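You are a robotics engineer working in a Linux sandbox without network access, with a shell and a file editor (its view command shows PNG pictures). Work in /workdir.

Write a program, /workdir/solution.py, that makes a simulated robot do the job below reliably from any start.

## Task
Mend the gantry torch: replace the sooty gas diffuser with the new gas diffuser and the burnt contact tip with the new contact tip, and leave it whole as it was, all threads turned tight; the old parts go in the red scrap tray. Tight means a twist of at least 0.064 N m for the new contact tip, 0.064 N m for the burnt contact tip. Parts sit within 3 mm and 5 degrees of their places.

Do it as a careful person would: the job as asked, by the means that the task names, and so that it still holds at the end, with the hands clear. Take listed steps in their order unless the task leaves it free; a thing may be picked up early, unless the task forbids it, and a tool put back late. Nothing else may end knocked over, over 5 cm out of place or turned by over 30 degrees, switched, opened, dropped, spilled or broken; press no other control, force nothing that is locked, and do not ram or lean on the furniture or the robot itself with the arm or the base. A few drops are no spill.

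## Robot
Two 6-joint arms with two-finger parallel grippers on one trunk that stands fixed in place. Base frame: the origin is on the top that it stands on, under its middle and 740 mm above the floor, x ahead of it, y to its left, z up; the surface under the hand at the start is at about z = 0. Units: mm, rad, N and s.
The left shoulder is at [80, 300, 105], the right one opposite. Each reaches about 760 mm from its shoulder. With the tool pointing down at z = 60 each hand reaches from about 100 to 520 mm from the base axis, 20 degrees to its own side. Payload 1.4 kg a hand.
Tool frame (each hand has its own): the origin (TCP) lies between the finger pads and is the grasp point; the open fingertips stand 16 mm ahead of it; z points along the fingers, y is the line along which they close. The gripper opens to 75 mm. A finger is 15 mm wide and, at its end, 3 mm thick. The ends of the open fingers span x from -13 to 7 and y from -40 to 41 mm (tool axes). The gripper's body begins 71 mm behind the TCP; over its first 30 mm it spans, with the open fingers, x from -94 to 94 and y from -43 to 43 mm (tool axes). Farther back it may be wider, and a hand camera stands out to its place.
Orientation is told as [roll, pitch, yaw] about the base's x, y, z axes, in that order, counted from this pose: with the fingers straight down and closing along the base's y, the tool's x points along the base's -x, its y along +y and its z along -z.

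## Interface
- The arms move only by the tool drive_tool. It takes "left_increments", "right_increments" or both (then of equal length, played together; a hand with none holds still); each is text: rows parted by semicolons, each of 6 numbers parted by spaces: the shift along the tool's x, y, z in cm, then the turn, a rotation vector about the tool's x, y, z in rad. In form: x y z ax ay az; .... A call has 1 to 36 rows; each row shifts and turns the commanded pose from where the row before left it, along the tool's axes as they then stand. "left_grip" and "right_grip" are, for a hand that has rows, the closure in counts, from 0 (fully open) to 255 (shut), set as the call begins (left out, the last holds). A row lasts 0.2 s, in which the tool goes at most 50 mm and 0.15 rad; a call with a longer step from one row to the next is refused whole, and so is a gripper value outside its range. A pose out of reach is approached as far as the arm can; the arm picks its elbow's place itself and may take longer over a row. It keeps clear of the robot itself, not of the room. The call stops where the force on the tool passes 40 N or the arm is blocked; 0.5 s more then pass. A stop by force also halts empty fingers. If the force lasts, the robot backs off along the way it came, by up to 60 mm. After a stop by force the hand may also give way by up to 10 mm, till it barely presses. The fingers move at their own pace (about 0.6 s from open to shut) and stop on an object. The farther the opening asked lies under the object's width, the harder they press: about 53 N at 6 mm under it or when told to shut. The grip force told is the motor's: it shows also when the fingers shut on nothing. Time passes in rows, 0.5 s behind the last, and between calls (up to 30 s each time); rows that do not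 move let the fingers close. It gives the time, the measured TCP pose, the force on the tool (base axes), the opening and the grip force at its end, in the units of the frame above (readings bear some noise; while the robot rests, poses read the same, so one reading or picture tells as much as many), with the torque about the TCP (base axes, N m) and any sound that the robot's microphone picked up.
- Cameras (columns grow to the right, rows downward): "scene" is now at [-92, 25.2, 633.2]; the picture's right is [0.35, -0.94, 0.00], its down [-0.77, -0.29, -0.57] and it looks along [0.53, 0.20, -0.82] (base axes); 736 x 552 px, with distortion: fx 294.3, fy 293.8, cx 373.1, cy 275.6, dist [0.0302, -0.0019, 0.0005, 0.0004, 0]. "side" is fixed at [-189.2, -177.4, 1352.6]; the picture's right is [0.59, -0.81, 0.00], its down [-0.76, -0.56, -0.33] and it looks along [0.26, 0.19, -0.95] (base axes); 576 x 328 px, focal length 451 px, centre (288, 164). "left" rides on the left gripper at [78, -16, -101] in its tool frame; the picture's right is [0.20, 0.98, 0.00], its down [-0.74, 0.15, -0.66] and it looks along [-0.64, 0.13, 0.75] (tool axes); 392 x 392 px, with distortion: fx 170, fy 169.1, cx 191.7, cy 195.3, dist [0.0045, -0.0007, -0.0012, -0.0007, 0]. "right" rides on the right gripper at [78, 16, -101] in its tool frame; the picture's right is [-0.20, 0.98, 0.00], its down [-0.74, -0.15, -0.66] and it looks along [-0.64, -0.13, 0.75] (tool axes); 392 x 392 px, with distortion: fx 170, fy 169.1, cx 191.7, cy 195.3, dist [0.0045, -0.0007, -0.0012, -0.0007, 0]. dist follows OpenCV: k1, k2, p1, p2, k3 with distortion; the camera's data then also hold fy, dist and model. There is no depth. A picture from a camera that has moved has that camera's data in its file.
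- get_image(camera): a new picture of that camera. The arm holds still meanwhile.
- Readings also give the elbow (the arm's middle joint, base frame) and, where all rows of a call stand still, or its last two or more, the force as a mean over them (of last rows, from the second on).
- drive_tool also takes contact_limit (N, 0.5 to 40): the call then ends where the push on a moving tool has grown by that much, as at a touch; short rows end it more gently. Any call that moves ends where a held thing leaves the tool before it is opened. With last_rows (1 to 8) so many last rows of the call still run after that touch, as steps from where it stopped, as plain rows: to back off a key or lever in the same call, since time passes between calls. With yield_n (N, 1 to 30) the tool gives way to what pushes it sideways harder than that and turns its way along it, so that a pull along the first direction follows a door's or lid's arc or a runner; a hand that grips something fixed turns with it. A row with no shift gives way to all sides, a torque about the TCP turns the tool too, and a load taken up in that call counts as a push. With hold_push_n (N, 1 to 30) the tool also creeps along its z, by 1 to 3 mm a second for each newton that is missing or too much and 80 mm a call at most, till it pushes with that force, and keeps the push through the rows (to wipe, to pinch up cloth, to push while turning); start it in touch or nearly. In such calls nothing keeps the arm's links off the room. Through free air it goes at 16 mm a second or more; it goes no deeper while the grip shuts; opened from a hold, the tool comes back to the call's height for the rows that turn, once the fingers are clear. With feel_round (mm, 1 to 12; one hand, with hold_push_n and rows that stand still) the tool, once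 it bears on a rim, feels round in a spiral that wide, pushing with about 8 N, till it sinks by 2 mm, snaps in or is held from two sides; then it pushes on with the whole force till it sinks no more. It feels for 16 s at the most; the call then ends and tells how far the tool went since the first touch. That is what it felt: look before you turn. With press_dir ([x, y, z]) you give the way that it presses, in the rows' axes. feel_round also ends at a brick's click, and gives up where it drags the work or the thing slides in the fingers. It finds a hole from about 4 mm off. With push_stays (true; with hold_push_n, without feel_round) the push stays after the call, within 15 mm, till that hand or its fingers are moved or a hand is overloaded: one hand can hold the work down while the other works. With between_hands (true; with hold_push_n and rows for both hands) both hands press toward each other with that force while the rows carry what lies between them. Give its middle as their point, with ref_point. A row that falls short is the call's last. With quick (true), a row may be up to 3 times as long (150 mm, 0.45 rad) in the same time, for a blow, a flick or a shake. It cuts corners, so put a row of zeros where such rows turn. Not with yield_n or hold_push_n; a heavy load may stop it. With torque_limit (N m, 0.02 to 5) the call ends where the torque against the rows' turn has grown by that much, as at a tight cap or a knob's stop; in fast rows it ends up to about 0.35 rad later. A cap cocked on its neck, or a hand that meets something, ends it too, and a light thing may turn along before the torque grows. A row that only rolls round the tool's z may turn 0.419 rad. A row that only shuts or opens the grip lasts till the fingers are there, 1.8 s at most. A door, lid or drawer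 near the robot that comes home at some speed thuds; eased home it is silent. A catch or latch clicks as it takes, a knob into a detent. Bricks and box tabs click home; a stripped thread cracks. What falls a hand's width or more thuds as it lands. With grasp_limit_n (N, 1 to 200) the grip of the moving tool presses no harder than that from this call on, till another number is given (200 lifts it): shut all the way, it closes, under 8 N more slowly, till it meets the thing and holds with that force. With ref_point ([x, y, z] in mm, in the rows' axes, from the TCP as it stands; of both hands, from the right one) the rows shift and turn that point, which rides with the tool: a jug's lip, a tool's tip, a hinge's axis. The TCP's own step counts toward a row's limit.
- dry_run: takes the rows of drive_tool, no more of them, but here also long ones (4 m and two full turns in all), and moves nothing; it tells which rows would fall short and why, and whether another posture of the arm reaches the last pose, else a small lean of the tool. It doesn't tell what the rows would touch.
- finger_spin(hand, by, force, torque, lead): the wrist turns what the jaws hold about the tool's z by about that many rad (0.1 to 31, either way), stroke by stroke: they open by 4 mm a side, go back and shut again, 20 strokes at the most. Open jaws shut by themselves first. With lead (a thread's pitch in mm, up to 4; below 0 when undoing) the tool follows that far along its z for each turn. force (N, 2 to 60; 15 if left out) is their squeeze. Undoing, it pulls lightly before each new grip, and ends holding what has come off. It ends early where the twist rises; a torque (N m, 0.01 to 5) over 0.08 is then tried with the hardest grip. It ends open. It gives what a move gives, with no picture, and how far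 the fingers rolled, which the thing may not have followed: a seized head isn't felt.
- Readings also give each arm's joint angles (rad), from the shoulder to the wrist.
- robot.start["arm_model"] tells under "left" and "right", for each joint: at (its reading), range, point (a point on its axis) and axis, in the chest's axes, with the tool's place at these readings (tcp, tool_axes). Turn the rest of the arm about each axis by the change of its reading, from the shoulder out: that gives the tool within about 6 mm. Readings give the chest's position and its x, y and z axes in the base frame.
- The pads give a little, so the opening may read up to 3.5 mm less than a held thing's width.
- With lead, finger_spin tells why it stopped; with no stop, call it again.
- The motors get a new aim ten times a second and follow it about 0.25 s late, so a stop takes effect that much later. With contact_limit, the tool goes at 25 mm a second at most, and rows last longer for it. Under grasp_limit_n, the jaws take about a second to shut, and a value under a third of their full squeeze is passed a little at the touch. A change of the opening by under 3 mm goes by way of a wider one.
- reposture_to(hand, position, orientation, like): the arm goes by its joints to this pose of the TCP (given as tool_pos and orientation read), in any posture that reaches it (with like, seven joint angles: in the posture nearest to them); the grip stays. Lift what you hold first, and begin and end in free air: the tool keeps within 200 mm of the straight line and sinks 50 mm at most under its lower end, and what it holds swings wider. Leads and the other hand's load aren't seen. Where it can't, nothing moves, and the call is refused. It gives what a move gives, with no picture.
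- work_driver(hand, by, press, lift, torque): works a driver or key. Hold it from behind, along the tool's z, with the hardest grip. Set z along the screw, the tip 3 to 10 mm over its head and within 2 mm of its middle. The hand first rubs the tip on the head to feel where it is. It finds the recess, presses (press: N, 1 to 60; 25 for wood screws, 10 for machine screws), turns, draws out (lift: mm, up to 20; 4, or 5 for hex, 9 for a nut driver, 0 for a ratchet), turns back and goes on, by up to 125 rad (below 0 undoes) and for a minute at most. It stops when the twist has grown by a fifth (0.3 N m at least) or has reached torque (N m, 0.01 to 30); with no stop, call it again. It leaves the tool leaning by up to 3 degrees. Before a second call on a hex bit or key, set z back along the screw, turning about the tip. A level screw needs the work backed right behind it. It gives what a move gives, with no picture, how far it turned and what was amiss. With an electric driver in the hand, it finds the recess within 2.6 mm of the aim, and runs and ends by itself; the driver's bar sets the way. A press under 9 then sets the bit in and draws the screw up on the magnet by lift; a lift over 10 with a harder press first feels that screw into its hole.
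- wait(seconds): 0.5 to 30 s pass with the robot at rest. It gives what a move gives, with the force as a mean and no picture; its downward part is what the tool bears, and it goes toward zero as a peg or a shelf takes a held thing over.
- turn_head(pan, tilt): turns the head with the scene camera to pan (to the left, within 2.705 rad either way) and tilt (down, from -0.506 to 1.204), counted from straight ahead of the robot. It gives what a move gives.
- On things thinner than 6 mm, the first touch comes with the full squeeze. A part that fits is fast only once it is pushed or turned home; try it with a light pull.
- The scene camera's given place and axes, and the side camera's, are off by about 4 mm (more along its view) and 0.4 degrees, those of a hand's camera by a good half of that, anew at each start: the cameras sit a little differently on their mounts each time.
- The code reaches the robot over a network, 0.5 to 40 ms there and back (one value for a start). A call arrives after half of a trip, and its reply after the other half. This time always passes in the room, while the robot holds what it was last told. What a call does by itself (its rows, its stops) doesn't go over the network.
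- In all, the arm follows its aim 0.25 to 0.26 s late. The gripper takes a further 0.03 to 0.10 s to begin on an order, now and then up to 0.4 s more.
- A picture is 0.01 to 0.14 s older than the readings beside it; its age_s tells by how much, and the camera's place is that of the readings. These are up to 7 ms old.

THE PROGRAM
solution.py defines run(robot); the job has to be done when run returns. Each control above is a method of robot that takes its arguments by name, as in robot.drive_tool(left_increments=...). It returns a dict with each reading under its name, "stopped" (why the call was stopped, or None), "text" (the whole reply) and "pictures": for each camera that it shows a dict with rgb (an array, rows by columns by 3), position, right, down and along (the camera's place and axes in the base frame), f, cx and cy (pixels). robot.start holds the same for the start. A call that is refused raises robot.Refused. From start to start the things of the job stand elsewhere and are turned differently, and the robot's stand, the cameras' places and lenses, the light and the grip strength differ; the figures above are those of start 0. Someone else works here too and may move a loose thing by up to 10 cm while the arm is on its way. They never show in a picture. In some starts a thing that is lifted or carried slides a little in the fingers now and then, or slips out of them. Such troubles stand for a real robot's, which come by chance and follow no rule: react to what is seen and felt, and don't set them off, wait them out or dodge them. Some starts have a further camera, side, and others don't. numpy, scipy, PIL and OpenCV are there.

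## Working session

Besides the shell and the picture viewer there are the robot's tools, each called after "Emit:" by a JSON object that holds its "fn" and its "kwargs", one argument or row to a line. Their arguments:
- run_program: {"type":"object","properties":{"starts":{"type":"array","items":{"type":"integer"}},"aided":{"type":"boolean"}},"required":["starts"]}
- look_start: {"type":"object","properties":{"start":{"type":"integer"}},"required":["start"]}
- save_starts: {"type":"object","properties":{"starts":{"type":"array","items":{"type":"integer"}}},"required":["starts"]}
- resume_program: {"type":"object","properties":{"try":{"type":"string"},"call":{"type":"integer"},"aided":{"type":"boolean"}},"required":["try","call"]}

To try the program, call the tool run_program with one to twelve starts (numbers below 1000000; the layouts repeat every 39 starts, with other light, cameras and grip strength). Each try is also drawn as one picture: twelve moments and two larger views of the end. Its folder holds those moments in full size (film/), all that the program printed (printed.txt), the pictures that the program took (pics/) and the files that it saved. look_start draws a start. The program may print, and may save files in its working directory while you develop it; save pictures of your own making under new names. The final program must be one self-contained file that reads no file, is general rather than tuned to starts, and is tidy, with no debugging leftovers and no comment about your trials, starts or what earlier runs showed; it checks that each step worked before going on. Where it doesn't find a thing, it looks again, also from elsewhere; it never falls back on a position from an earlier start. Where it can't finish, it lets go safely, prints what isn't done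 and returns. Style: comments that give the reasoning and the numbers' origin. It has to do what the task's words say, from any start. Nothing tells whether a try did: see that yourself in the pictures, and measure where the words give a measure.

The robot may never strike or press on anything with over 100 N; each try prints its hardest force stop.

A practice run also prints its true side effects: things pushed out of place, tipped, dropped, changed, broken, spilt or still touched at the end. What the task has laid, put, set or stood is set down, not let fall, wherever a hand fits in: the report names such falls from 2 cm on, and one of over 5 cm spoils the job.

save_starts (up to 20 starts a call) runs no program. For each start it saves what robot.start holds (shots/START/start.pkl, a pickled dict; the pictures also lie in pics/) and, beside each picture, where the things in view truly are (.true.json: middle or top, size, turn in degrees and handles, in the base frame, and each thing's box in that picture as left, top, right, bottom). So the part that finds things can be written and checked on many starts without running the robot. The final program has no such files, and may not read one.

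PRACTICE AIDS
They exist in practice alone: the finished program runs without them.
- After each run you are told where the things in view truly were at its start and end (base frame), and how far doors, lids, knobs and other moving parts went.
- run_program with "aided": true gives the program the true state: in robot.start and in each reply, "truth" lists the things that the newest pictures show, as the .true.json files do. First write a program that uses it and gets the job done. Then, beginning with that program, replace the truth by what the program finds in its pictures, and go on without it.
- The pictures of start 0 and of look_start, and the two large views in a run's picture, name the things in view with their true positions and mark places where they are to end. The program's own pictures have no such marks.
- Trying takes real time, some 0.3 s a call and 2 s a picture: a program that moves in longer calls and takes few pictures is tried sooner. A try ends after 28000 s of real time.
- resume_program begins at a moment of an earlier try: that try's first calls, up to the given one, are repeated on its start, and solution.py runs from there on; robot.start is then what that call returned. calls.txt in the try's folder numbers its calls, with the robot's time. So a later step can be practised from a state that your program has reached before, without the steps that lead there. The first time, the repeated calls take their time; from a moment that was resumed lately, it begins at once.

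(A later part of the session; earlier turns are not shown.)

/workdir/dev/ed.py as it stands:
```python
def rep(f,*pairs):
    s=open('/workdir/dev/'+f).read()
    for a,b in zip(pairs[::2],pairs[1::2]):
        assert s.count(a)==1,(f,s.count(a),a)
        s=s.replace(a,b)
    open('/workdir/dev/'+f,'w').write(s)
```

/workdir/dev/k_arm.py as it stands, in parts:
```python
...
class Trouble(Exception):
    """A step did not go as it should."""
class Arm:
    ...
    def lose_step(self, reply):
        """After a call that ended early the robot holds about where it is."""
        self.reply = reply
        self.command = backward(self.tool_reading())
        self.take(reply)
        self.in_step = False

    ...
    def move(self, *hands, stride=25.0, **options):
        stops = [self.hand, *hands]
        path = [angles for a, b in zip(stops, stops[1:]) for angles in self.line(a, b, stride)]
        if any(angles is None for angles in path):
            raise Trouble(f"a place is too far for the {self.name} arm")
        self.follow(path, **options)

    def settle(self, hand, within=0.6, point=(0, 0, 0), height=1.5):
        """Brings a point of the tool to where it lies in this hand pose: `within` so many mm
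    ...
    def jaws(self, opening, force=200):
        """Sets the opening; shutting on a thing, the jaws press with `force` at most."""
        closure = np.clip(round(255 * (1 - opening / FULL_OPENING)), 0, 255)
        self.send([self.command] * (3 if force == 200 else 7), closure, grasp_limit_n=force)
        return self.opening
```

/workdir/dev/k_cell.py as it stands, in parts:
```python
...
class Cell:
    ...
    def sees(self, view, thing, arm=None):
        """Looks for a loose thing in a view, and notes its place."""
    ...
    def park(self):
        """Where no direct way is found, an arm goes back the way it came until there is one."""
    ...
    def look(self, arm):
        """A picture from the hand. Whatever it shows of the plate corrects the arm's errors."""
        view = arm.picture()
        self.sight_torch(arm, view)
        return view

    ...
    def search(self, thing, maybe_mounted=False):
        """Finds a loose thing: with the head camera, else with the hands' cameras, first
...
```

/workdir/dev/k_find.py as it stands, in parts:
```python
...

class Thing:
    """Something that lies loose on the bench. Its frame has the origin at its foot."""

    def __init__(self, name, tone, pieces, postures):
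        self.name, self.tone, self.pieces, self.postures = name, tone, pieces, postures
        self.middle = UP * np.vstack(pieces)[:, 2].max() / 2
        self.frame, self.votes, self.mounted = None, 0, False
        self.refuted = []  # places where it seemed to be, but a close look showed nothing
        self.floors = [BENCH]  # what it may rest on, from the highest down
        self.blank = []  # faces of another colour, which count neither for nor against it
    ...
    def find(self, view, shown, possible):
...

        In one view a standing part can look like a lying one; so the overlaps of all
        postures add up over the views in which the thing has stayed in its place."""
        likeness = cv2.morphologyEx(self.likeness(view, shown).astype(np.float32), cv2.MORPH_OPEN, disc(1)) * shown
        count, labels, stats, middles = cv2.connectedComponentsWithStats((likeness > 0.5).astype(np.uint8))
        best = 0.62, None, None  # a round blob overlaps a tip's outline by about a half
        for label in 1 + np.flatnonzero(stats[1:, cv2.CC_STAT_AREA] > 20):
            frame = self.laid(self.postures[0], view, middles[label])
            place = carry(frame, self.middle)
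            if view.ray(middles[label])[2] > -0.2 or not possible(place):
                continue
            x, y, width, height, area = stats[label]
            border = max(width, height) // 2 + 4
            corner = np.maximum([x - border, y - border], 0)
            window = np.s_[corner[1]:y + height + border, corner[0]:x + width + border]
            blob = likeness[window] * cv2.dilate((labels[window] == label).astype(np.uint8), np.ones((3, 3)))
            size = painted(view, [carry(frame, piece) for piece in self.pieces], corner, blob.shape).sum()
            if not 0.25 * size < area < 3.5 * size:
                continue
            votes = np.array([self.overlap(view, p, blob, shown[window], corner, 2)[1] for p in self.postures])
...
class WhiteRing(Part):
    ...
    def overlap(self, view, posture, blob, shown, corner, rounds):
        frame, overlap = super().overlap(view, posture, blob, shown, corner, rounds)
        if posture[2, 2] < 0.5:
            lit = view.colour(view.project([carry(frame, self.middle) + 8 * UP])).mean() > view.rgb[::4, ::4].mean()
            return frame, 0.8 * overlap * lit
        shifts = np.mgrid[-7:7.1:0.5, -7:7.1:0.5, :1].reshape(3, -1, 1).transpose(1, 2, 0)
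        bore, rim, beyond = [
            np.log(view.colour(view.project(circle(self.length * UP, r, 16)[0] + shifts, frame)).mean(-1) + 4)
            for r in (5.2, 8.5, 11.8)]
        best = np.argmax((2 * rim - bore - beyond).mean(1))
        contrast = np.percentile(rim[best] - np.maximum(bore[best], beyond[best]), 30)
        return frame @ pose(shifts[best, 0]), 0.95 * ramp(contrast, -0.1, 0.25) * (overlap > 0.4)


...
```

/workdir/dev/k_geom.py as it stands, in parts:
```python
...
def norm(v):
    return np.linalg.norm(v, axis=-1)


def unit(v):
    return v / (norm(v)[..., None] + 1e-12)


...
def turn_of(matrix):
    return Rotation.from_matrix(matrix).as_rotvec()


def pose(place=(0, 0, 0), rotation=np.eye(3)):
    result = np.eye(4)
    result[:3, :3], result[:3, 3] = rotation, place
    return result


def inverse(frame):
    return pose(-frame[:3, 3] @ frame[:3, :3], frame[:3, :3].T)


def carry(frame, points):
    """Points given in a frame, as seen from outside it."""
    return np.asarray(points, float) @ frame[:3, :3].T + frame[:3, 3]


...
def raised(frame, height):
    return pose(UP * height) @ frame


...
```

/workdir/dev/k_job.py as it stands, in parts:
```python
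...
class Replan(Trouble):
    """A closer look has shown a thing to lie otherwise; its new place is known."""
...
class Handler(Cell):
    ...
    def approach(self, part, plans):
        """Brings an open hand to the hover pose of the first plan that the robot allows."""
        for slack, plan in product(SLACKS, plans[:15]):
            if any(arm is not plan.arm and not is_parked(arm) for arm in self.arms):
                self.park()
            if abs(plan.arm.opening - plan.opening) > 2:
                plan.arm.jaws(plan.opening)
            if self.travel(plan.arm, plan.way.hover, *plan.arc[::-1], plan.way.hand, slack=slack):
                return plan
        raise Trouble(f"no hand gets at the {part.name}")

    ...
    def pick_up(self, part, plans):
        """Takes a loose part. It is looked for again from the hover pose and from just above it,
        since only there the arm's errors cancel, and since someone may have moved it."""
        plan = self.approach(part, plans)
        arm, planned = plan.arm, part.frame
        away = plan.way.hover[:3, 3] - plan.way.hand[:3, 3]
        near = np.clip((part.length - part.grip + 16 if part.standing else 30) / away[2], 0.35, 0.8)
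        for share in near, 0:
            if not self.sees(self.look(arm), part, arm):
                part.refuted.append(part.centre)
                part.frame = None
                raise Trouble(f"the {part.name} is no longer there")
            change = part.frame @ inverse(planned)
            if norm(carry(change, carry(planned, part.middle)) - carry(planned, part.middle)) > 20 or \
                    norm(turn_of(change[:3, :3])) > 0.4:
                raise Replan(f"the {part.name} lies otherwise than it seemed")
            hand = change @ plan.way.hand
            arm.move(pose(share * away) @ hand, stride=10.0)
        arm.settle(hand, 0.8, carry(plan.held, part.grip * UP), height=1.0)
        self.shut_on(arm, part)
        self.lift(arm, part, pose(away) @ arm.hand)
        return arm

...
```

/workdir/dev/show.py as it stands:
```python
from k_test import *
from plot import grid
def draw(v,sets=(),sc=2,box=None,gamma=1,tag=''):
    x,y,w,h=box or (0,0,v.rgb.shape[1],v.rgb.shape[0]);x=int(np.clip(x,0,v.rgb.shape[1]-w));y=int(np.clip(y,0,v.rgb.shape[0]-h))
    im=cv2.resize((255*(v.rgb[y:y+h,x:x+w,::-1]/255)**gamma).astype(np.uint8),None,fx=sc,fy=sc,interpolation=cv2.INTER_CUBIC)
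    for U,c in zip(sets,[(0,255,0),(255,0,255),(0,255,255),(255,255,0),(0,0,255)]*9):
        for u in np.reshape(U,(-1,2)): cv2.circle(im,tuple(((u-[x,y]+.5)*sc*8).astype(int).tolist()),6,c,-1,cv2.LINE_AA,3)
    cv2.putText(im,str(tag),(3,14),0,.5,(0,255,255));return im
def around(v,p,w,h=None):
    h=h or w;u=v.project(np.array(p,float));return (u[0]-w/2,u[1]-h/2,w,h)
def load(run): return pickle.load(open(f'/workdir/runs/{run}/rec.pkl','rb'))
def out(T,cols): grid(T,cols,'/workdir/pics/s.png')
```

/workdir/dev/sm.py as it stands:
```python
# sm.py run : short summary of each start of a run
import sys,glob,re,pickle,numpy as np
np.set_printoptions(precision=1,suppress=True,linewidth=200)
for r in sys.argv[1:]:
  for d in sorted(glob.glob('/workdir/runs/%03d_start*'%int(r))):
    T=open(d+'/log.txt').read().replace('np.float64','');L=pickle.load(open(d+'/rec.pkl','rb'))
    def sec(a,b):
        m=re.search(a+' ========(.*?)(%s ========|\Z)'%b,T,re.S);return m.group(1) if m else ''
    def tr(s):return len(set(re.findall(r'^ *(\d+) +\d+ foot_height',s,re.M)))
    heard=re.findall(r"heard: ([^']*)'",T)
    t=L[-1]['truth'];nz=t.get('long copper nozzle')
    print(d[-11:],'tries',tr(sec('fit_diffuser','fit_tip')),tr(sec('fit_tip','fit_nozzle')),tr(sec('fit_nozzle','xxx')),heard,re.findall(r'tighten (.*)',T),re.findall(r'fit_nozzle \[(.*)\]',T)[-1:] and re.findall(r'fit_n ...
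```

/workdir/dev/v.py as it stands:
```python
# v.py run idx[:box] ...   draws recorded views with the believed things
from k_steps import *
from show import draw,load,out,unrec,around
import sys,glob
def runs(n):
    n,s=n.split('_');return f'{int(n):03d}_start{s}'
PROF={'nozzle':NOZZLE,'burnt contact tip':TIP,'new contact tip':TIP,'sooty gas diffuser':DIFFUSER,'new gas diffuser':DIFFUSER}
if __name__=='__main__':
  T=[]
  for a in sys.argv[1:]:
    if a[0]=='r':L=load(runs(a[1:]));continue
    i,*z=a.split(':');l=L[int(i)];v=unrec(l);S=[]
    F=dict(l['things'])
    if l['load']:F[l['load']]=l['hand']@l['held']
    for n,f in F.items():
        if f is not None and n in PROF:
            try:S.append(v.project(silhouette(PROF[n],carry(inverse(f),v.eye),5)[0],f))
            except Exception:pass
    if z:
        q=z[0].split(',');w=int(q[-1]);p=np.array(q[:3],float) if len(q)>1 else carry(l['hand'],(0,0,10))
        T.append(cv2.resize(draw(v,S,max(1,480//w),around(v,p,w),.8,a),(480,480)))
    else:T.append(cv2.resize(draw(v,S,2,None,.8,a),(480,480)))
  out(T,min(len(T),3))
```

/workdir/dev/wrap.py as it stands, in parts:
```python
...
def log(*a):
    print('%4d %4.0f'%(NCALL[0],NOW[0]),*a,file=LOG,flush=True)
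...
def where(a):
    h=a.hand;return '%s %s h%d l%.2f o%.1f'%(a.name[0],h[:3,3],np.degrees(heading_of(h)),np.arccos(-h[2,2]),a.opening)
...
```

View /workdir/pics/s.png

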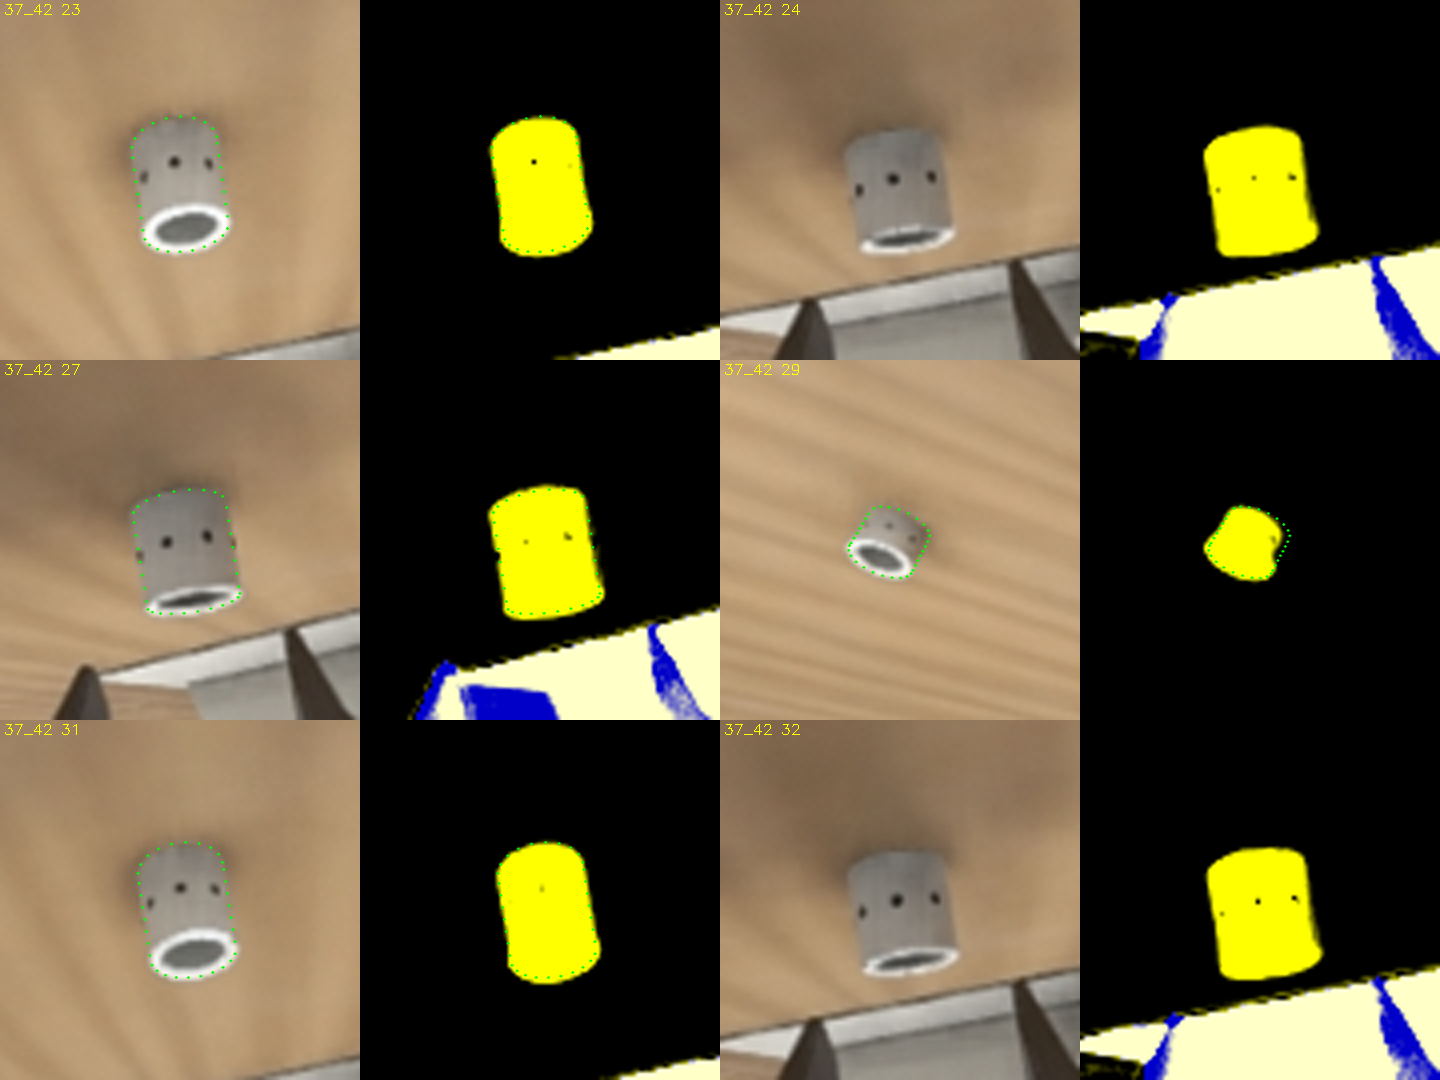

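```bash
cd /workdir/dev; cat k_room.py; OMP_NUM_THREADS=1 python3 v.py r37_40 27 28 29 32
```

```text
from k_arm import *

# ---------------------------------------------------------------------------
# Room to move: the hand as spheres, everything else as solids
# ---------------------------------------------------------------------------


class Solid:
    """A prism along its frame's z whose section is a rectangle grown by a radius.
    `berth` is how far the hand would like to stay from it."""

    def __init__(self, frame, low, high, half=(0, 0), radius=0.0, berth=12.0):
        self.frame, self.low, self.high = frame, low, high
        self.half, self.radius, self.berth = np.array(half, float), radius, berth

    def spans(self, place):
        return (abs(carry(inverse(self.frame), place)[:2]) < self.half).all()

    def outline(self):
        """Points on the surface, whose hull is the solid."""
        ring = circle((0, 0, 0), 1, 16)[0] @ turn(UP * 0.01)
        ring = ring * self.radius + np.sign(ring) * [*self.half, 0]
        heights = np.linspace(self.low, self.high, int((self.high - self.low) / 40) + 2)
        return carry(self.frame, (ring + heights[:, None, None] * UP).reshape(-1, 3))


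BENCH = Solid(pose(), -50, 0, (2000, 2000), berth=0)
PLATE = Solid(pose((0, 65, 0)), 0, PLATE_TOP, (45, 105), berth=2)
BLACK_NECK = [Solid(along((0, 0, 27), LEFTWARD), 0, 80, radius=12),  # its level run
              Solid(pose(), 23, 50, radius=12.5),  # elbow
              Solid(pose(), 50, 65, radius=14)]  # collar
TORCH = [*BLACK_NECK,
         Solid(pose((0, 102, 0)), 0, 46, (25, 23)),  # clamp
         Solid(along((0, 0, 27), LEFTWARD), 124, 165, radius=17),  # hose nut
         Solid(pose(), 65, 79, radius=11),  # the nozzle's seat
         Solid(pose(), 79, 101, radius=6.5)]  # the tip's holder


def robot_solids(base):
    """The head's post and the arms' columns, each with its foot. The robot itself refuses
    to bring a hand within some 30 mm of them."""
    return [Solid(base, 0, 30, radius=54, berth=20), Solid(base, 0, 150, radius=34, berth=35),
            Solid(base @ along((0, 0, 130), unit(np.array([-0.55, 0, 1]))), 0, 320, radius=30, berth=35),
            *(Solid(base @ pose((60, y, 0)), 0, 150, radius=52, berth=35) for y in (300, -300)),
            *(Solid(base @ pose((60, y, 0)), 0, 6, (40, 104), berth=4) for y in (300, -300))]


def arm_solids(arm):
    """Upper arm, forearm and hand of an arm at rest."""
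    hand, points, _ = arm.chain(arm.link)
    limbs = [Solid(along(a, unit(b - a)), -30, norm(b - a) + 30, radius=48, berth=35)
             for a, b in zip(points[1:3], points[2:4])]
    return limbs + [Solid(hand, -260, 16, (80, 50), 22, berth=35)]


def finger_spheres():
    """One finger, from its outline: x, distance out from the pad's face, z, radius."""
    spheres = []
    for z in 14, 9, 3, -4, -12, -22, -34, -48, -62, -76:
        radius = np.interp(z, [-62, -45, -25, -15, 15], [32, 25, 13, 8, 2.5]) / 2
        back = np.interp(z, [-62, -26, -3, 15], [-70, -37, -21, -5.5]) + radius
        count = int((6 - radius - back) / max(1.3 * radius, 4)) + 2
        spheres += [(x, radius, z, radius) for x in np.linspace(back, 6 - radius, count)]
    return np.array(spheres)


FINGER = finger_spheres()
BODY = np.array([(x, y, -88, 26) for x in (-76, -46, -16) for y in (-26, 0, 26)]
                + [(-44, 0, -125, 40), (-44, 0, -166, 45), (-56, 0, -205, 58)], float)


def hand_spheres(name, opening):
    """Spheres (x, y, z, radius) round the fingers, the body and the camera on its stalk."""
    finger = FINGER + [0, opening / 2, 0, 0]
    camera = [(82, -16 * SIDE[name], -108, 28), (45, -12 * SIDE[name], -113, 14), (20, -8 * SIDE[name], -117, 14)]
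    return np.vstack([finger, finger * [1, -1, 1, 1], BODY, camera])


# The joints' ranges, less what friction makes the command lead; the elbow stays a little bent.
LOWEST = np.array([-2.4, -1.4, 0.55, -1.46, -1.44, -1.99])
HIGHEST = np.array([2.4, 1.9, 2.9, 1.47, 1.44, 1.99])
# Out of the head camera's view of the bench and of the other arm's way, yet inside the
# bench's edge, where a wall may stand.
PARKED = {name: backward(hand_at(turn(UP * 0.6 * side) @ [195, 0, 110], 0.6 * side, 0.3))
          for name, side in SIDE.items()}


def in_range(link, slack=0.03):
    return link is not None and (link > LOWEST - slack).all() and (link < HIGHEST + slack).all()


def is_parked(arm):
    return abs(arm.link - PARKED[arm.name]).max() < 0.06


class Room:
    """The solids round an arm, for judging its postures and finding ways between them."""

    def __init__(self, arm, solids):
        self.arm = arm
        self.into = np.array([inverse(solid.frame) for solid in solids])
        self.sizes = np.array([[*s.half, s.radius, s.low, s.high] for s in solids]).T[..., None]
        self.berth = np.array([solid.berth for solid in solids])

    def gaps(self, spheres):
        """Each solid's distance from the nearest of some spheres (x, y, z, radius)."""
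        x, y, z = np.moveaxis(self.into[:, :3, :3] @ spheres[:, :3].T + self.into[:, :3, 3:], 1, 0)
        half_x, half_y, radius, low, high = self.sizes
        x, y, end = abs(x) - half_x, abs(y) - half_y, np.maximum(low - z, z - high)
        side = np.hypot(np.maximum(x, 0), np.maximum(y, 0)) + np.minimum(np.maximum(x, y), 0) - radius
        distance = np.hypot(np.maximum(side, 0), np.maximum(end, 0)) + np.minimum(np.maximum(side, end), 0)
        return (distance - spheres[:, 3]).min(1)

    def gaps_at(self, link, spheres):
        """The same for the arm in a posture, with spheres that are given in its tool frame."""
        hand, points, _ = self.arm.chain(link)
        limbs = np.c_[[points[2], (points[2] + points[3]) / 2, points[3]], [55, 45, 45]]
        return self.gaps(np.vstack([np.c_[carry(hand, spheres[:, :3]), spheres[:, 3]], limbs]))

    def cost(self, hand, spheres, margin=0.0):
        """How awkward a hand pose is: near solids, near the wrist's limits, far stretched or
        folded, or like one that has led to trouble."""
        link = self.arm.angles_for(hand)
        if not in_range(link, 0):
            return np.inf
        gaps = self.gaps_at(link, spheres) - margin
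        if gaps.min() < -0.5:
            return np.inf
        return (np.sum(np.maximum(self.berth - gaps, 0) ** 2 / (self.berth + 1)) + link[4] ** 2
                + 0.5 * link[5] ** 2 + 300 * max(link[3] - 1.32, 0) ** 2 + 8 * max(1.2 - link[2], 0) ** 2
                + 40 * max(link[2] - 2.45, 0) ** 2 + 8 * sum(abs(link - other).max() < 0.2 for other in self.arm.troubled))

    def hides(self, place, hand):
        """Whether a solid stands between a place and the camera of a hand."""
        sight = unit(self.arm.camera_on(hand)[:3, 3] - place)
        return self.gaps(np.c_[place + np.arange(20, 120, 5)[:, None] * sight, np.full(20, 5)]).min() < 0

    def aloft(self, link, radius):
        """A posture with the same swing and roll that has the hand well above the torch."""
        high = backward(hand_at((radius, 0, 130), 0, 0.45))
        return np.array([link[0], *high[1:5], link[5]])

    def route(self, goal, spheres, margin=0.0):
        """Link angles from the present posture to another: straight if there is room, else
        level with the higher end, else aloft. Nothing is passed nearer than need be."""
        start = self.arm.link
        ends = np.minimum(self.gaps_at(start, spheres), self.gaps_at(goal, spheres))
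        wanted = np.minimum(np.maximum(0.6 * self.berth, 18) + 0.6 * margin, ends) - 1
        hands = [self.arm.chain(link)[0] for link in (start, goal)]
        top = max(hand[2, 3] for hand in hands)
        stops = [[]] + [[self.arm.angles_for(raised(hand, top + more - hand[2, 3])) for hand in hands]
                        for more in (0, 25, 60)]
        stops += [vias for radius in (250, 200, 320) for vias in (
            [self.aloft(goal, radius)], [self.aloft(start, radius)],
            [self.aloft(start, radius), self.aloft(goal, radius)])]
        best = -np.inf, None
        for vias in stops:
            if not all(map(in_range, vias)):
                continue
            corners = [start, *vias, goal]
            # Checked every 0.02 rad, some 8 mm of the hand; a row makes three such steps.
            path = np.vstack([np.linspace(a, b, 3 * int(abs(b - a).max() / 0.06) + 4)[1:]
                              for a, b in zip(corners, corners[1:]) if abs(b - a).max() > 1e-3 or b is goal])
            gaps = np.min([self.gaps_at(link, spheres) for link in path], 0)
            if (gaps >= wanted).all():
                return path[2::3]
            if (gaps >= np.minimum(8, ends - 3)).all():
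                best = max(best, ((gaps - wanted).min(), path[2::3]), key=lambda entry: entry[0])
        return best[1]
```

View /workdir/pics/s.png

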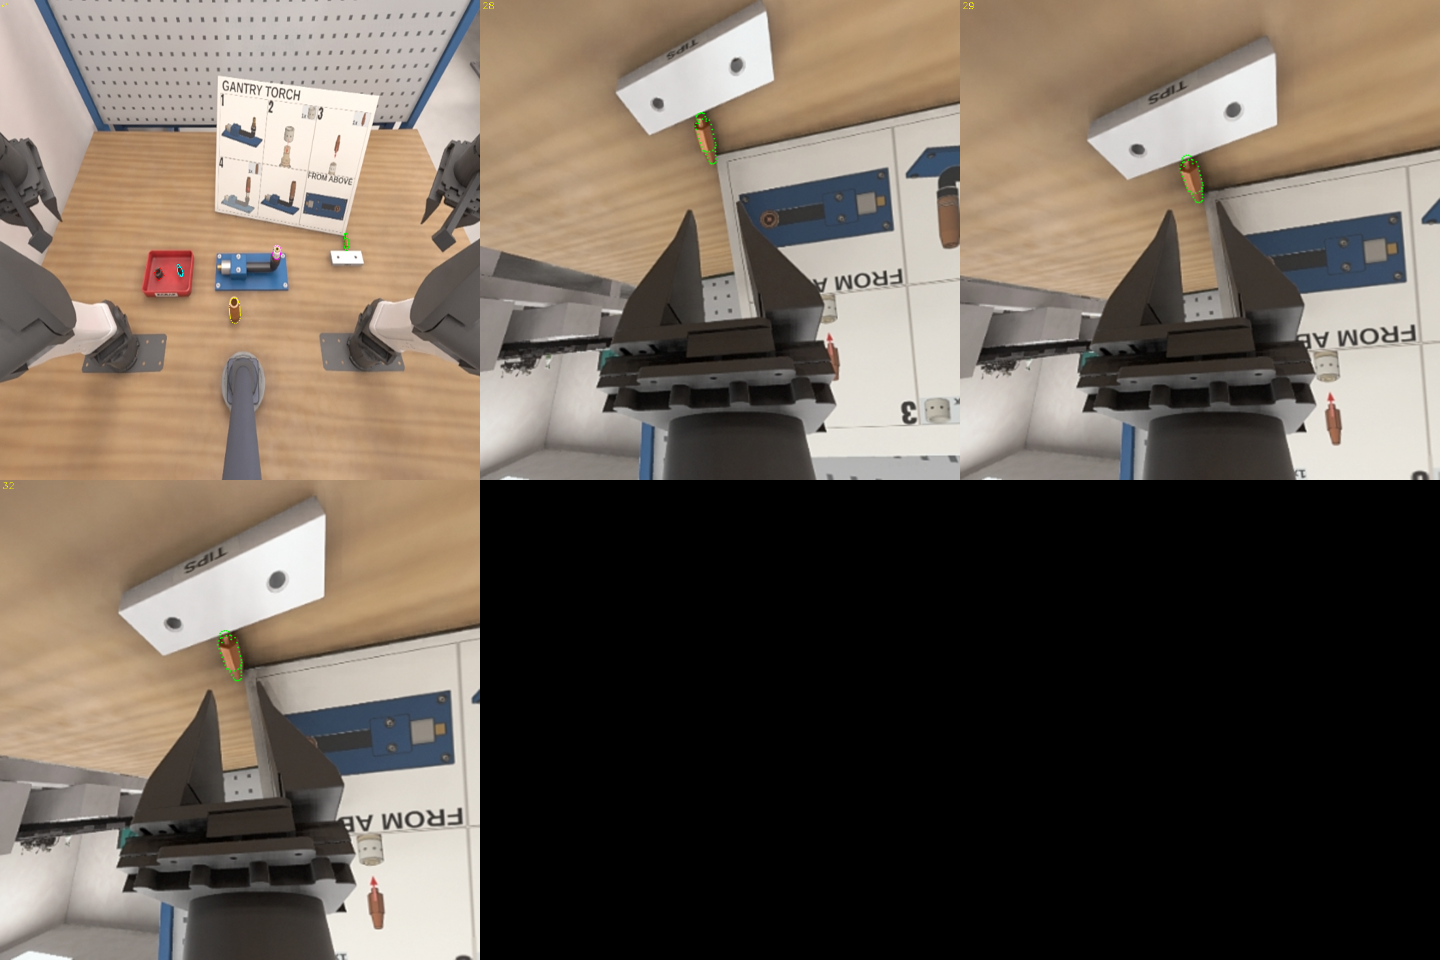

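```bash
cd /workdir/dev && cat > e.py <<'EOF'
import ed
ed.rep('k_job.py','''        for share in near, 0:
            if not self.sees(self.look(arm), part, arm):
                part.refuted.append(part.centre)
                part.frame = None
                raise Trouble(f"the {part.name} is no longer there")
            change = part.frame @ inverse(planned)
            if norm(carry(change, carry(planned, part.middle)) - carry(planned, part.middle)) > 20 or \\
                    norm(turn_of(change[:3, :3])) > 0.4:
                raise Replan(f"the {part.name} lies otherwise than it seemed")
            hand = change @ plan.way.hand
            arm.move(pose(share * away) @ hand, stride=10.0)
        arm.settle(hand, 0.8, carry(plan.held, part.grip * UP), height=1.0)
''','''
        def aim():
            change = part.frame @ inverse(planned)
            if norm(part.centre - carry(planned, part.middle)) > 20 or norm(turn_of(change[:3, :3])) > 0.4:
                raise Replan(f"the {part.name} lies otherwise than it seemed")
            return change @ plan.way.hand

        if not self.sees(self.look(arm), part, arm):
            part.refuted.append(part.centre)
            part.frame = None
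            raise Trouble(f"the {part.name} is no longer there")
        arm.move(pose(near * away) @ aim(), stride=10.0)
        view = self.look(arm)
        if unit(view.eye - part.centre)[2] > STEEP_SIGHT:
            self.sees(view, part, arm)
        # At a lying part the fingertips end on the bench, and stick there; so they are trimmed above it.
        hand, short = aim(), 0 if part.standing else 5
        arm.move(pose(short * away / away[2]) @ hand, stride=10.0)
        arm.settle(raised(hand, short), 0.8, carry(plan.held, part.grip * UP), height=1.0)
        if short:
            arm.move(hand, stride=3.0, free=False)
''')
ed.rep('k_find.py','''class Thing:
''','''STEEP_SIGHT = 0.4  # sine; along a flatter line of sight, 1 mm in height is over 2 mm in distance


class Thing:
''','''            return frame, 0.8 * overlap * lit
''','''            return frame, 0.8 * overlap * lit
        if unit(view.eye - carry(frame, self.middle))[2] < STEEP_SIGHT:  # the rim is seen edge-on
            return frame, overlap
''')
ed.rep('k_cell.py','''                self.park()
        raise Trouble(f"the {thing.name} is not to be found")''','''                self.park()
        thing.refuted.clear()  # one of those may have been the right place after all
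        raise Trouble(f"the {thing.name} is not to be found")''')
EOF
python3 e.py; OMP_NUM_THREADS=1 python3 t10.py "new gas" 37_42 37_26 37_28 37_32 37_34 37_37 37_62 37_40 28_3 28_10 28_13 28_15 27_3 | head -50
```

```text
37_42 #24 right up fit0.94 err[2.3 6.8 0. ] votes 1.71/0.61/up1.71
37_42 #27 right up fit0.96 err[3.4 8.  0. ] votes 1.77/0.67/up1.77
37_42 #31 right up fit1.03 err[0.5 3.3 0. ] votes 1.87/0.04/up1.87
37_42 #32 right up fit0.94 err[1.7 9.1 0. ] votes 1.79/0.62/up1.79
37_42 good 35 [0.66 0.89]
37_26 #13 left NO
37_26 #14 left NO
37_26 #15 left NO
37_26 good 12 [0.85 0.98]
37_28 good 15 [0.95 1.03]
37_32 #24 left up fit0.66 err[ 83.3 176.5   8. ] votes 0.64/0.00/up0.64
37_32 good 9 [0.9  1.03]
37_34 #13 left NO
37_34 #14 left NO
37_34 #15 left NO
37_34 #16 left NO
37_34 #17 left NO
37_34 #18 left NO
37_34 #23 left up fit0.85 err[  6.1 -16.6   0. ] votes 1.70/0.61/up1.70
37_34 good 12 [0.78 1.03]
37_37 good 18 [0.79 1.03]
37_62 #16 left lying90 fit0.64 err[239.  307.2   0. ] votes 0.43/0.43/up0.00
37_62 #17 left lying90 fit0.80 err[240.4 308.1   0. ] votes 0.79/0.79/up0.20
37_62 good 17 [0.63 1.03]
37_40 good 13 [0.95 1.03]
28_3 #24 right up fit0.96 err[1.1 6.7 0. ] votes 1.80/0.60/up1.80
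28_3 good 10 [0.69 1.03]
28_10 #12 left lying170 fit0.62 err[160.6 -95.    0. ] votes 0.63/0.63/up0.00
28_10 #13 left lying160 fit0.77 err[ 177.7 -103.6    0. ] votes 0.98/0.98/up0.24
28_10 #14 left lying160 fit0.78 err[ 177.4 -104.     0. ] votes 1.18/1.18/up0.33
28_10 #15 left lying160 fit0.78 err[ 177.2 -104.2    0. ] votes 1.27/1.27/up0.37
28_10 #16 left lying160 fit0.78 err[ 176.6 -104.4    0. ] votes 1.33/1.33/up0.41
28_10 #17 left lying160 fit0.78 err[ 176.3 -104.5    0. ] votes 1.35/1.35/up0.42
28_10 #18 left lying160 fit0.77 err[ 175.3 -103.6    0. ] votes 1.37/1.37/up0.46
28_10 good 16 [0.7  0.92]
28_13 #17 left up fit0.84 err[412.9 100.9   0. ] votes 0.79/0.00/up0.79
28_13 #20 left up fit0.65 err[122.8 -74.3   8. ] votes 0.49/0.44/up0.49
28_13 #21 left up fit0.65 err[130.8 -86.1   8. ] votes 0.82/0.22/up0.82
28_13 good 18 [0.95 1.03]
28_15 good 18 [0.8  1.03]
27_3 #14 left up fit0.87 err[  4. -10.   0.] votes 1.60/0.63/up1.60
27_3 #19 left lying170 fit0.70 err[-71.  551.8   0. ] votes 0.70/0.70/up0.23
27_3 #27 left up fit0.88 err[ 3.2 -8.1  0. ] votes 1.57/0.64/up1.57
27_3 #32 left lying0 fit0.70 err[-70.8 551.8   0. ] votes 0.70/0.70/up0.21
27_3 #40 left up fit0.85 err[ 3.1 -7.8  0. ] votes 1.56/0.62/up1.56
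27_3 #45 left lying20 fit0.72 err[-66.8 551.2   0. ] votes 0.72/0.72/up0.24
27_3 #53 left up fit0.89 err[ 3.3 -8.7  0. ] votes 1.58/0.62/up1.58
27_3 #58 left lying0 fit0.70 err[-70.  551.3   0. ] votes 0.70/0.70/up0.22
27_3 #66 left up fit0.87 err[ 3.6 -8.5  0. ] votes 1.61/0.60/up1.61
27_3 #71 left lying20 fit0.72 err[-67.9 551.3   0. ] votes 0.72/0.72/up0.24
```

```bash
cd /workdir/dev && cat > e.py <<'EOF'
import ed
ed.rep('k_find.py','''        if unit(view.eye - carry(frame, self.middle))[2] < STEEP_SIGHT:  # the rim is seen edge-on
            return frame, overlap
''','''        place = carry(frame, self.middle)
        if unit(view.eye - place)[2] < STEEP_SIGHT and self.frame is not None and norm(place - self.centre) < 20:
            return frame, overlap  # the rim is seen edge-on, so the outline in the known place has to do
''')
EOF
python3 e.py; OMP_NUM_THREADS=1 python3 t10.py "new gas" 37_42 37_32 28_13 | head -50; python3 sm.py 037 2>/dev/null | cut -c1-230
```

```text
37_42 #24 right up fit0.94 err[2.3 6.8 0. ] votes 1.71/0.61/up1.71
37_42 #27 right up fit0.96 err[3.4 8.  0. ] votes 1.77/0.67/up1.77
37_42 #31 right up fit1.03 err[0.5 3.3 0. ] votes 1.87/0.04/up1.87
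37_42 #32 right up fit0.94 err[1.7 9.1 0. ] votes 1.79/0.62/up1.79
37_42 good 35 [0.66 0.89]
37_32 good 9 [0.9  1.03]
28_13 good 18 [0.95 1.03]
37_start147 tries 2 1 2 ['pop', 'snap'] ['[0.16, 0.04, 0.0, 0.2] friction 0.03'] 2. (-90.0, 2) [] oor 0 dry 0 settle 2
037_start26 tries 2 1 2 ['pop', 'snap'] ['[0.09, 0.0, 0.09, 0.15, 0.11, 0.02, 0.03, 0.19] friction 0.03'] 0.6 (-90.0, 2) [] oor 0 dry 0 settle 0
037_start28 tries 3 1 2 ['pop', 'snap'] ['[0.01, 0.06, 0.15, 0.11, 0.08, 0.04, 0.3] friction 0.03'] 2. (-92.0, 2) [] oor 0 dry 0 settle 2
037_start32 tries 2 1 2 ['pop', 'snap'] ['[-0.02, 0.24] friction 0.03'] 1.3 (-90.0, 2) [] oor 0 dry 0 settle 1
037_start34 tries 2 1 2 ['pop', 'snap'] ['[(0.19)] friction 0.04'] 0.8 (-94.0, 2) [] oor 0 dry 0 settle 0
037_start36 tries 2 1 2 ['pop', 'snap'] ['[(0.18)] friction 0.04'] 0.5 (-90.0, 0) [] oor 0 dry 0 settle 1
037_start37 tries 2 1 2 ['pop', 'snap'] ['[0.09, 0.06, -0.04, 0.23] friction 0.03'] 0.9 (-93.0, 2) [] oor 0 dry 0 settle 2
037_start39 tries 4 1 2 ['pop', 'snap'] ['[-0.06, 0.22] friction 0.03'] 0.4 (-90.0, 2) [] oor 0 dry 0 settle 2
037_start40 tries 2 1 2 ['pop', 'snap'] ['[0.2] friction 0.03'] -0.5 (-90.0, 1) ['the right hand does not get to its place'] oor 0 dry 0 settle 7
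037_start41 tries 3 5 2 ['pop', 'snap'] ['[0.02, 0.07, 0.2] friction 0.03'] 0.4 (-90.0, 0) [] oor 0 dry 0 settle 3
037_start42 tries 0 0 0 ['pop'] [] [] (-91.0, 0) ['the new gas diffuser is no longer there', 'the new gas diffuser is no longer there', 'the new gas diffuser is no longer there', 'the new gas diffuser is not to be found', 'the new
037_start62 tries 2 1 2 ['pop', 'snap'] ['[(0.0), (0.02), (0.16), (0.12), (-0.06), (0.04), (0.18)] friction 0.04'] 1.6 (-90.0, 2) ['the new gas diffuser lies otherwise than it seemed'] oor 0 dry 0 settle 3
```

```bash
cd /workdir/runs; grep -H "!!" 0[12]*_start*/log.txt 03*_start*/log.txt | grep -v "pop'\] None\|snap'\] None" | cut -c1-200 | head -20; echo; grep -H "TROUBLE" 02[1-9]*_start*/log.txt 03*_start*/log.txt | grep -v "not to be found\|no good grip" | cut -c1-150 | head -40; echo; grep -H "measure_load" 02[1-9]*_start*/log.txt 03*_start*/log.txt | python3 -c "
import sys,re,numpy as np
for l in sys.stdin:
    v=np.array(re.search(r'\[(.*?)\]',l).group(1).split(),float)
    if np.linalg.norm(v[:3])>3.5 or abs(v[3:]).max()>2:print(l.strip()[:160])"
```

```text
020_start0/log.txt:  45  107    !! drive_tool [] stopped in row 17 (left hand): the force on the tool passed its limit at 43 N (the readings are from after the stop); the commanded pose is now the mea
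020_start0/log.txt:  49  115    !! drive_tool [] stopped in row 18 (left hand): the force on the tool passed its limit at 43 N (the readings are from after the stop); the commanded pose is now the mea
022_start8/log.txt: 257  628    !! drive_tool [] stopped in row 9 (right hand): the held thing left the tool; the commanded pose is now the measured one

021_start0/log.txt: 486 1141 TROUBLE the nozzle can't be brought to its place
021_start5/log.txt:   8   12 TROUBLE the right hand's camera gets no good view of the plate
021_start5/log.txt:   8   12 TROUBLE the right hand's camera gets no good view of the plate
021_start5/log.txt:   8   12 TROUBLE the right hand's camera gets no good view of the plate
021_start5/log.txt:   8   12 TROUBLE the right hand's camera gets no good view of the plate
021_start5/log.txt:   8   12 TROUBLE the right hand's camera gets no good view of the plate
022_start1/log.txt: 227  597 TROUBLE the new contact tip is no longer there
022_start1/log.txt: 240  634 TROUBLE the new contact tip is no longer there
022_start2/log.txt: 257  664 TROUBLE the new contact tip is no longer there
022_start2/log.txt: 281  738 TROUBLE the new contact tip is no longer there
022_start2/log.txt: 292  779 TROUBLE the new contact tip is no longer there
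022_start2/log.txt: 304  821 TROUBLE the new contact tip lies otherwise than it seemed
022_start2/log.txt: 311  842 TROUBLE the new contact tip is no longer there
022_start2/log.txt: 380 1032 TROUBLE the new contact tip lies otherwise than it seemed
022_start2/log.txt: 385 1049 TROUBLE the new contact tip is no longer there
022_start5/log.txt: 296  704 TROUBLE the right arm stopped: out of reach
022_start5/log.txt: 299  708 TROUBLE the right arm stopped: out of reach
022_start5/log.txt: 301  711 TROUBLE the right arm stopped: out of reach
022_start5/log.txt: 303  714 TROUBLE the right arm stopped: out of reach
022_start5/log.txt: 305  716 TROUBLE the right arm stopped: out of reach
022_start5/log.txt: 307  719 TROUBLE the right arm stopped: out of reach
022_start5/log.txt: 309  722 TROUBLE the right arm stopped: out of reach
022_start5/log.txt: 311  725 TROUBLE the right arm stopped: out of reach
022_start5/log.txt: 313  728 TROUBLE the right arm stopped: out of reach
022_start5/log.txt: 315  730 TROUBLE the right arm stopped: out of reach
022_start5/log.txt: 317  733 TROUBLE the right arm stopped: out of reach
022_start5/log.txt: 319  736 TROUBLE the right arm stopped: out of reach
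022_start8/log.txt: 257  628 TROUBLE the right arm stopped: stopped in row 9 (right hand): the held thing left the tool; the commanded pose is now the
024_start1/log.txt: 230  622 TROUBLE the new contact tip lies otherwise than it seemed
024_start1/log.txt: 298  764 TROUBLE the new contact tip can't be brought to its place
024_start1/log.txt: 299  767 TROUBLE the new contact tip can't be brought to its place
024_start1/log.txt: 300  770 TROUBLE the new contact tip can't be brought to its place
024_start1/log.txt: 301  773 TROUBLE the new contact tip can't be brought to its place
024_start1/log.txt: 302  776 TROUBLE the new contact tip can't be brought to its place
024_start1/log.txt: 303  779 TROUBLE the new contact tip can't be brought to its place
024_start1/log.txt: 304  782 TROUBLE the new contact tip can't be brought to its place
024_start1/log.txt: 305  784 TROUBLE the new contact tip can't be brought to its place
024_start1/log.txt: 306  787 TROUBLE the new contact tip can't be brought to its place
024_start1/log.txt: 307  790 TROUBLE the new contact tip can't be brought to its place
024_start1/log.txt: 308  793 TROUBLE the new contact tip can't be brought to its place

021_start0/log.txt: 214  553 measure_load [ 3.2 -0.9 -1.8 -0.3  1.5  0. ] 32 -> err [ 1.3 -1.2 -1.8]
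021_start0/log.txt: 280  671 measure_load [-0.5 -0.1  0.5 -0.4 -2.2 -0. ] 24 -> err [-0.2  0.1  0.7]
021_start0/log.txt: 486 1141 measure_load [-1.3 -0.3  0.5  0.  -2.6  0. ] 116 -> err [ 0.3  0.2 -0.2]
022_start1/log.txt:  45  114 measure_load [ 3.  -0.3 -2.5  0.2 -0.5 -0. ] 94 -> err [ 0.8  1.4 -0.7]
022_start11/log.txt:  45  114 measure_load [ 6.  -0.2 -0.4 -0.  -5.9  0. ] 103 -> err [ 0.6 -0.4  1.2]
022_start2/log.txt:  66  168 measure_load [ 5.  -0.6 -0.9 -0.2 -5.5  0. ] 98 -> err [ 1.2 -0.5 -1.4]
022_start4/log.txt:  44  108 measure_load [ 3.6 -0.8 -4.6 -0.3 -0.4  0. ] 110 -> err [ 3.3  2.5 -2.9]
022_start4/log.txt: 271  693 measure_load [ 0.1 -0.4 -3.6 -0.1 -0.  -0. ] 52 -> err [ 1.7 -0.3  0.4]
022_start5/log.txt:  42  106 measure_load [ 4.  -0.3 -1.2  0.  -0.3 -0. ] 101 -> err [ 1.8  2.  -0.7]
022_start8/log.txt:  43  106 measure_load [ 7.   0.3 -1.2  0.2 -6.8 -0. ] 106 -> err [ 2.3 -1.  -0.7]
024_start1/log.txt:  49  122 measure_load [ 3.4 -0.4 -2.7 -0.1 -0.4 -0. ] 98 -> err [ 1.3  2.7 -0.8]
024_start2/log.txt:  48  126 measure_load [ 6.4 -0.5 -0.2 -0.2 -7.  -0. ] 99 -> err [ 1.3  0.4 -0.8]
024_start38/log.txt:  42  112 measure_load [ 5.9  0.6 -3.   0.1 -0.6  0. ] 99 -> err [ 2.5 -4.6 -1.9]
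024_start5/log.txt:  43  111 measure_load [ 6.2 -0.2 -2.6  0.4 -0.6 -0. ] 111 -> err [-3.   3.2  0.6]
026_start2/log.txt:  58  141 measure_load [ 6.1 -0.6 -0.8 -0.3 -6.6 -0. ] 97 -> err [ 1.2  0.1 -0.3]
026_start33/log.txt:  52  124 measure_load [ 2.2  0.2 -4.2 -0.1 -0.3 -0. ] 98 -> err [ 1.3 -1.4  0.4]
026_start33/log.txt: 221  528 measure_load [-0.8  0.1 -0.8  0.   7.4 -0. ] 35 -> err [ 0.1 -0.8 -0.8]
026_start33/log.txt: 326  723 measure_load [-0.2  0.1 -3.5  0.   0.   0. ] 35 -> err [-0.5 -0.9 -0.7]
026_start33/log.txt: 409  904 measure_load [-1.  -0.2 -5.5  0.  -0.   0. ] 25 -> err [0.4 0.3 3.2]
026_start38/log.txt:  49  128 measure_load [ 4.9  0.5 -3.5  0.1 -0.6  0. ] 101 -> err [ 2.3 -3.5 -3.5]
026_start5/log.txt:  49  125 measure_load [ 7.5  0.2 -0.4  0.  -6.4 -0. ] 98 -> err [ 1.  -1.3  1. ]
026_start5/log.txt: 163  396 measure_load [ 1.3 -0.1 -3.  -0.  -6.3 -0. ] 30 -> err [ 1.2 -0.4  3.6]
027_start2/log.txt:  66  167 measure_load [ 6.  -0.7 -0.2 -0.3 -6.7 -0. ] 96 -> err [1.5 0.5 0.2]
027_start9/log.txt:  46  116 measure_load [ 2.2 -0.4 -3.8 -0.1 -0.5  0. ] 96 -> err [ 2.6  2.6 -2.4]
028_start3/log.txt:  50  119 measure_load [ 5.7 -0.3 -0.9 -0.2 -6.1 -0. ] 93 -> err [ 0.9  0.6 -0.6]
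```

```bash
cd /workdir/dev && cat > probe_drop.py <<'EOF'
# practice of the recovery: the harness lets one part go in mid-carry
from wrap import *
import wrap
PLAN=[('new gas diffuser',1),('new contact tip',1),('nozzle',1),('nozzle',2),('burnt contact tip',1),('sooty gas diffuser',1)]
def run(robot):
    k=0
    while True:
        try:os.mkdir('/workdir/dev/count/%d'%k);break
        except FileExistsError:k+=1
    name,nth=PLAN[k%6];share=(.15,.5,.3,.7)[k//6%4];seen=[0]
    travel=Cell.travel
    def t(j,arm,hand,*then,**kw):
        if arm.load and arm.load.name==name and seen[0]<nth:
            f=arm.follow
            def g(path,**k):
                seen[0]+=1
                if seen[0]<nth:return f(path,**k)
                del arm.follow
                f(path[:max(1,int(len(path)*share))],**k);arm.jaws(arm.load.width+8);arm.jaws(0,30)
                print('let go of',name,where(arm));log('DROPPED',where(arm))
                arm.lose_step(j.robot.wait(seconds=.5))
                raise Trouble('the held thing left the tool')
            arm.follow=g
            try:return travel(j,arm,hand,*then,**kw)
            finally:arm.__dict__.pop('follow',None)
        return travel(j,arm,hand,*then,**kw)
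    Cell.travel=t
    wrap.run(robot)
EOF
rm -rf count; mkdir count; cat > ../solution.py <<'EOF'
import sys
sys.path.insert(0,'/workdir/dev')
from probe_drop import run
EOF
```

```text
(no output)
```

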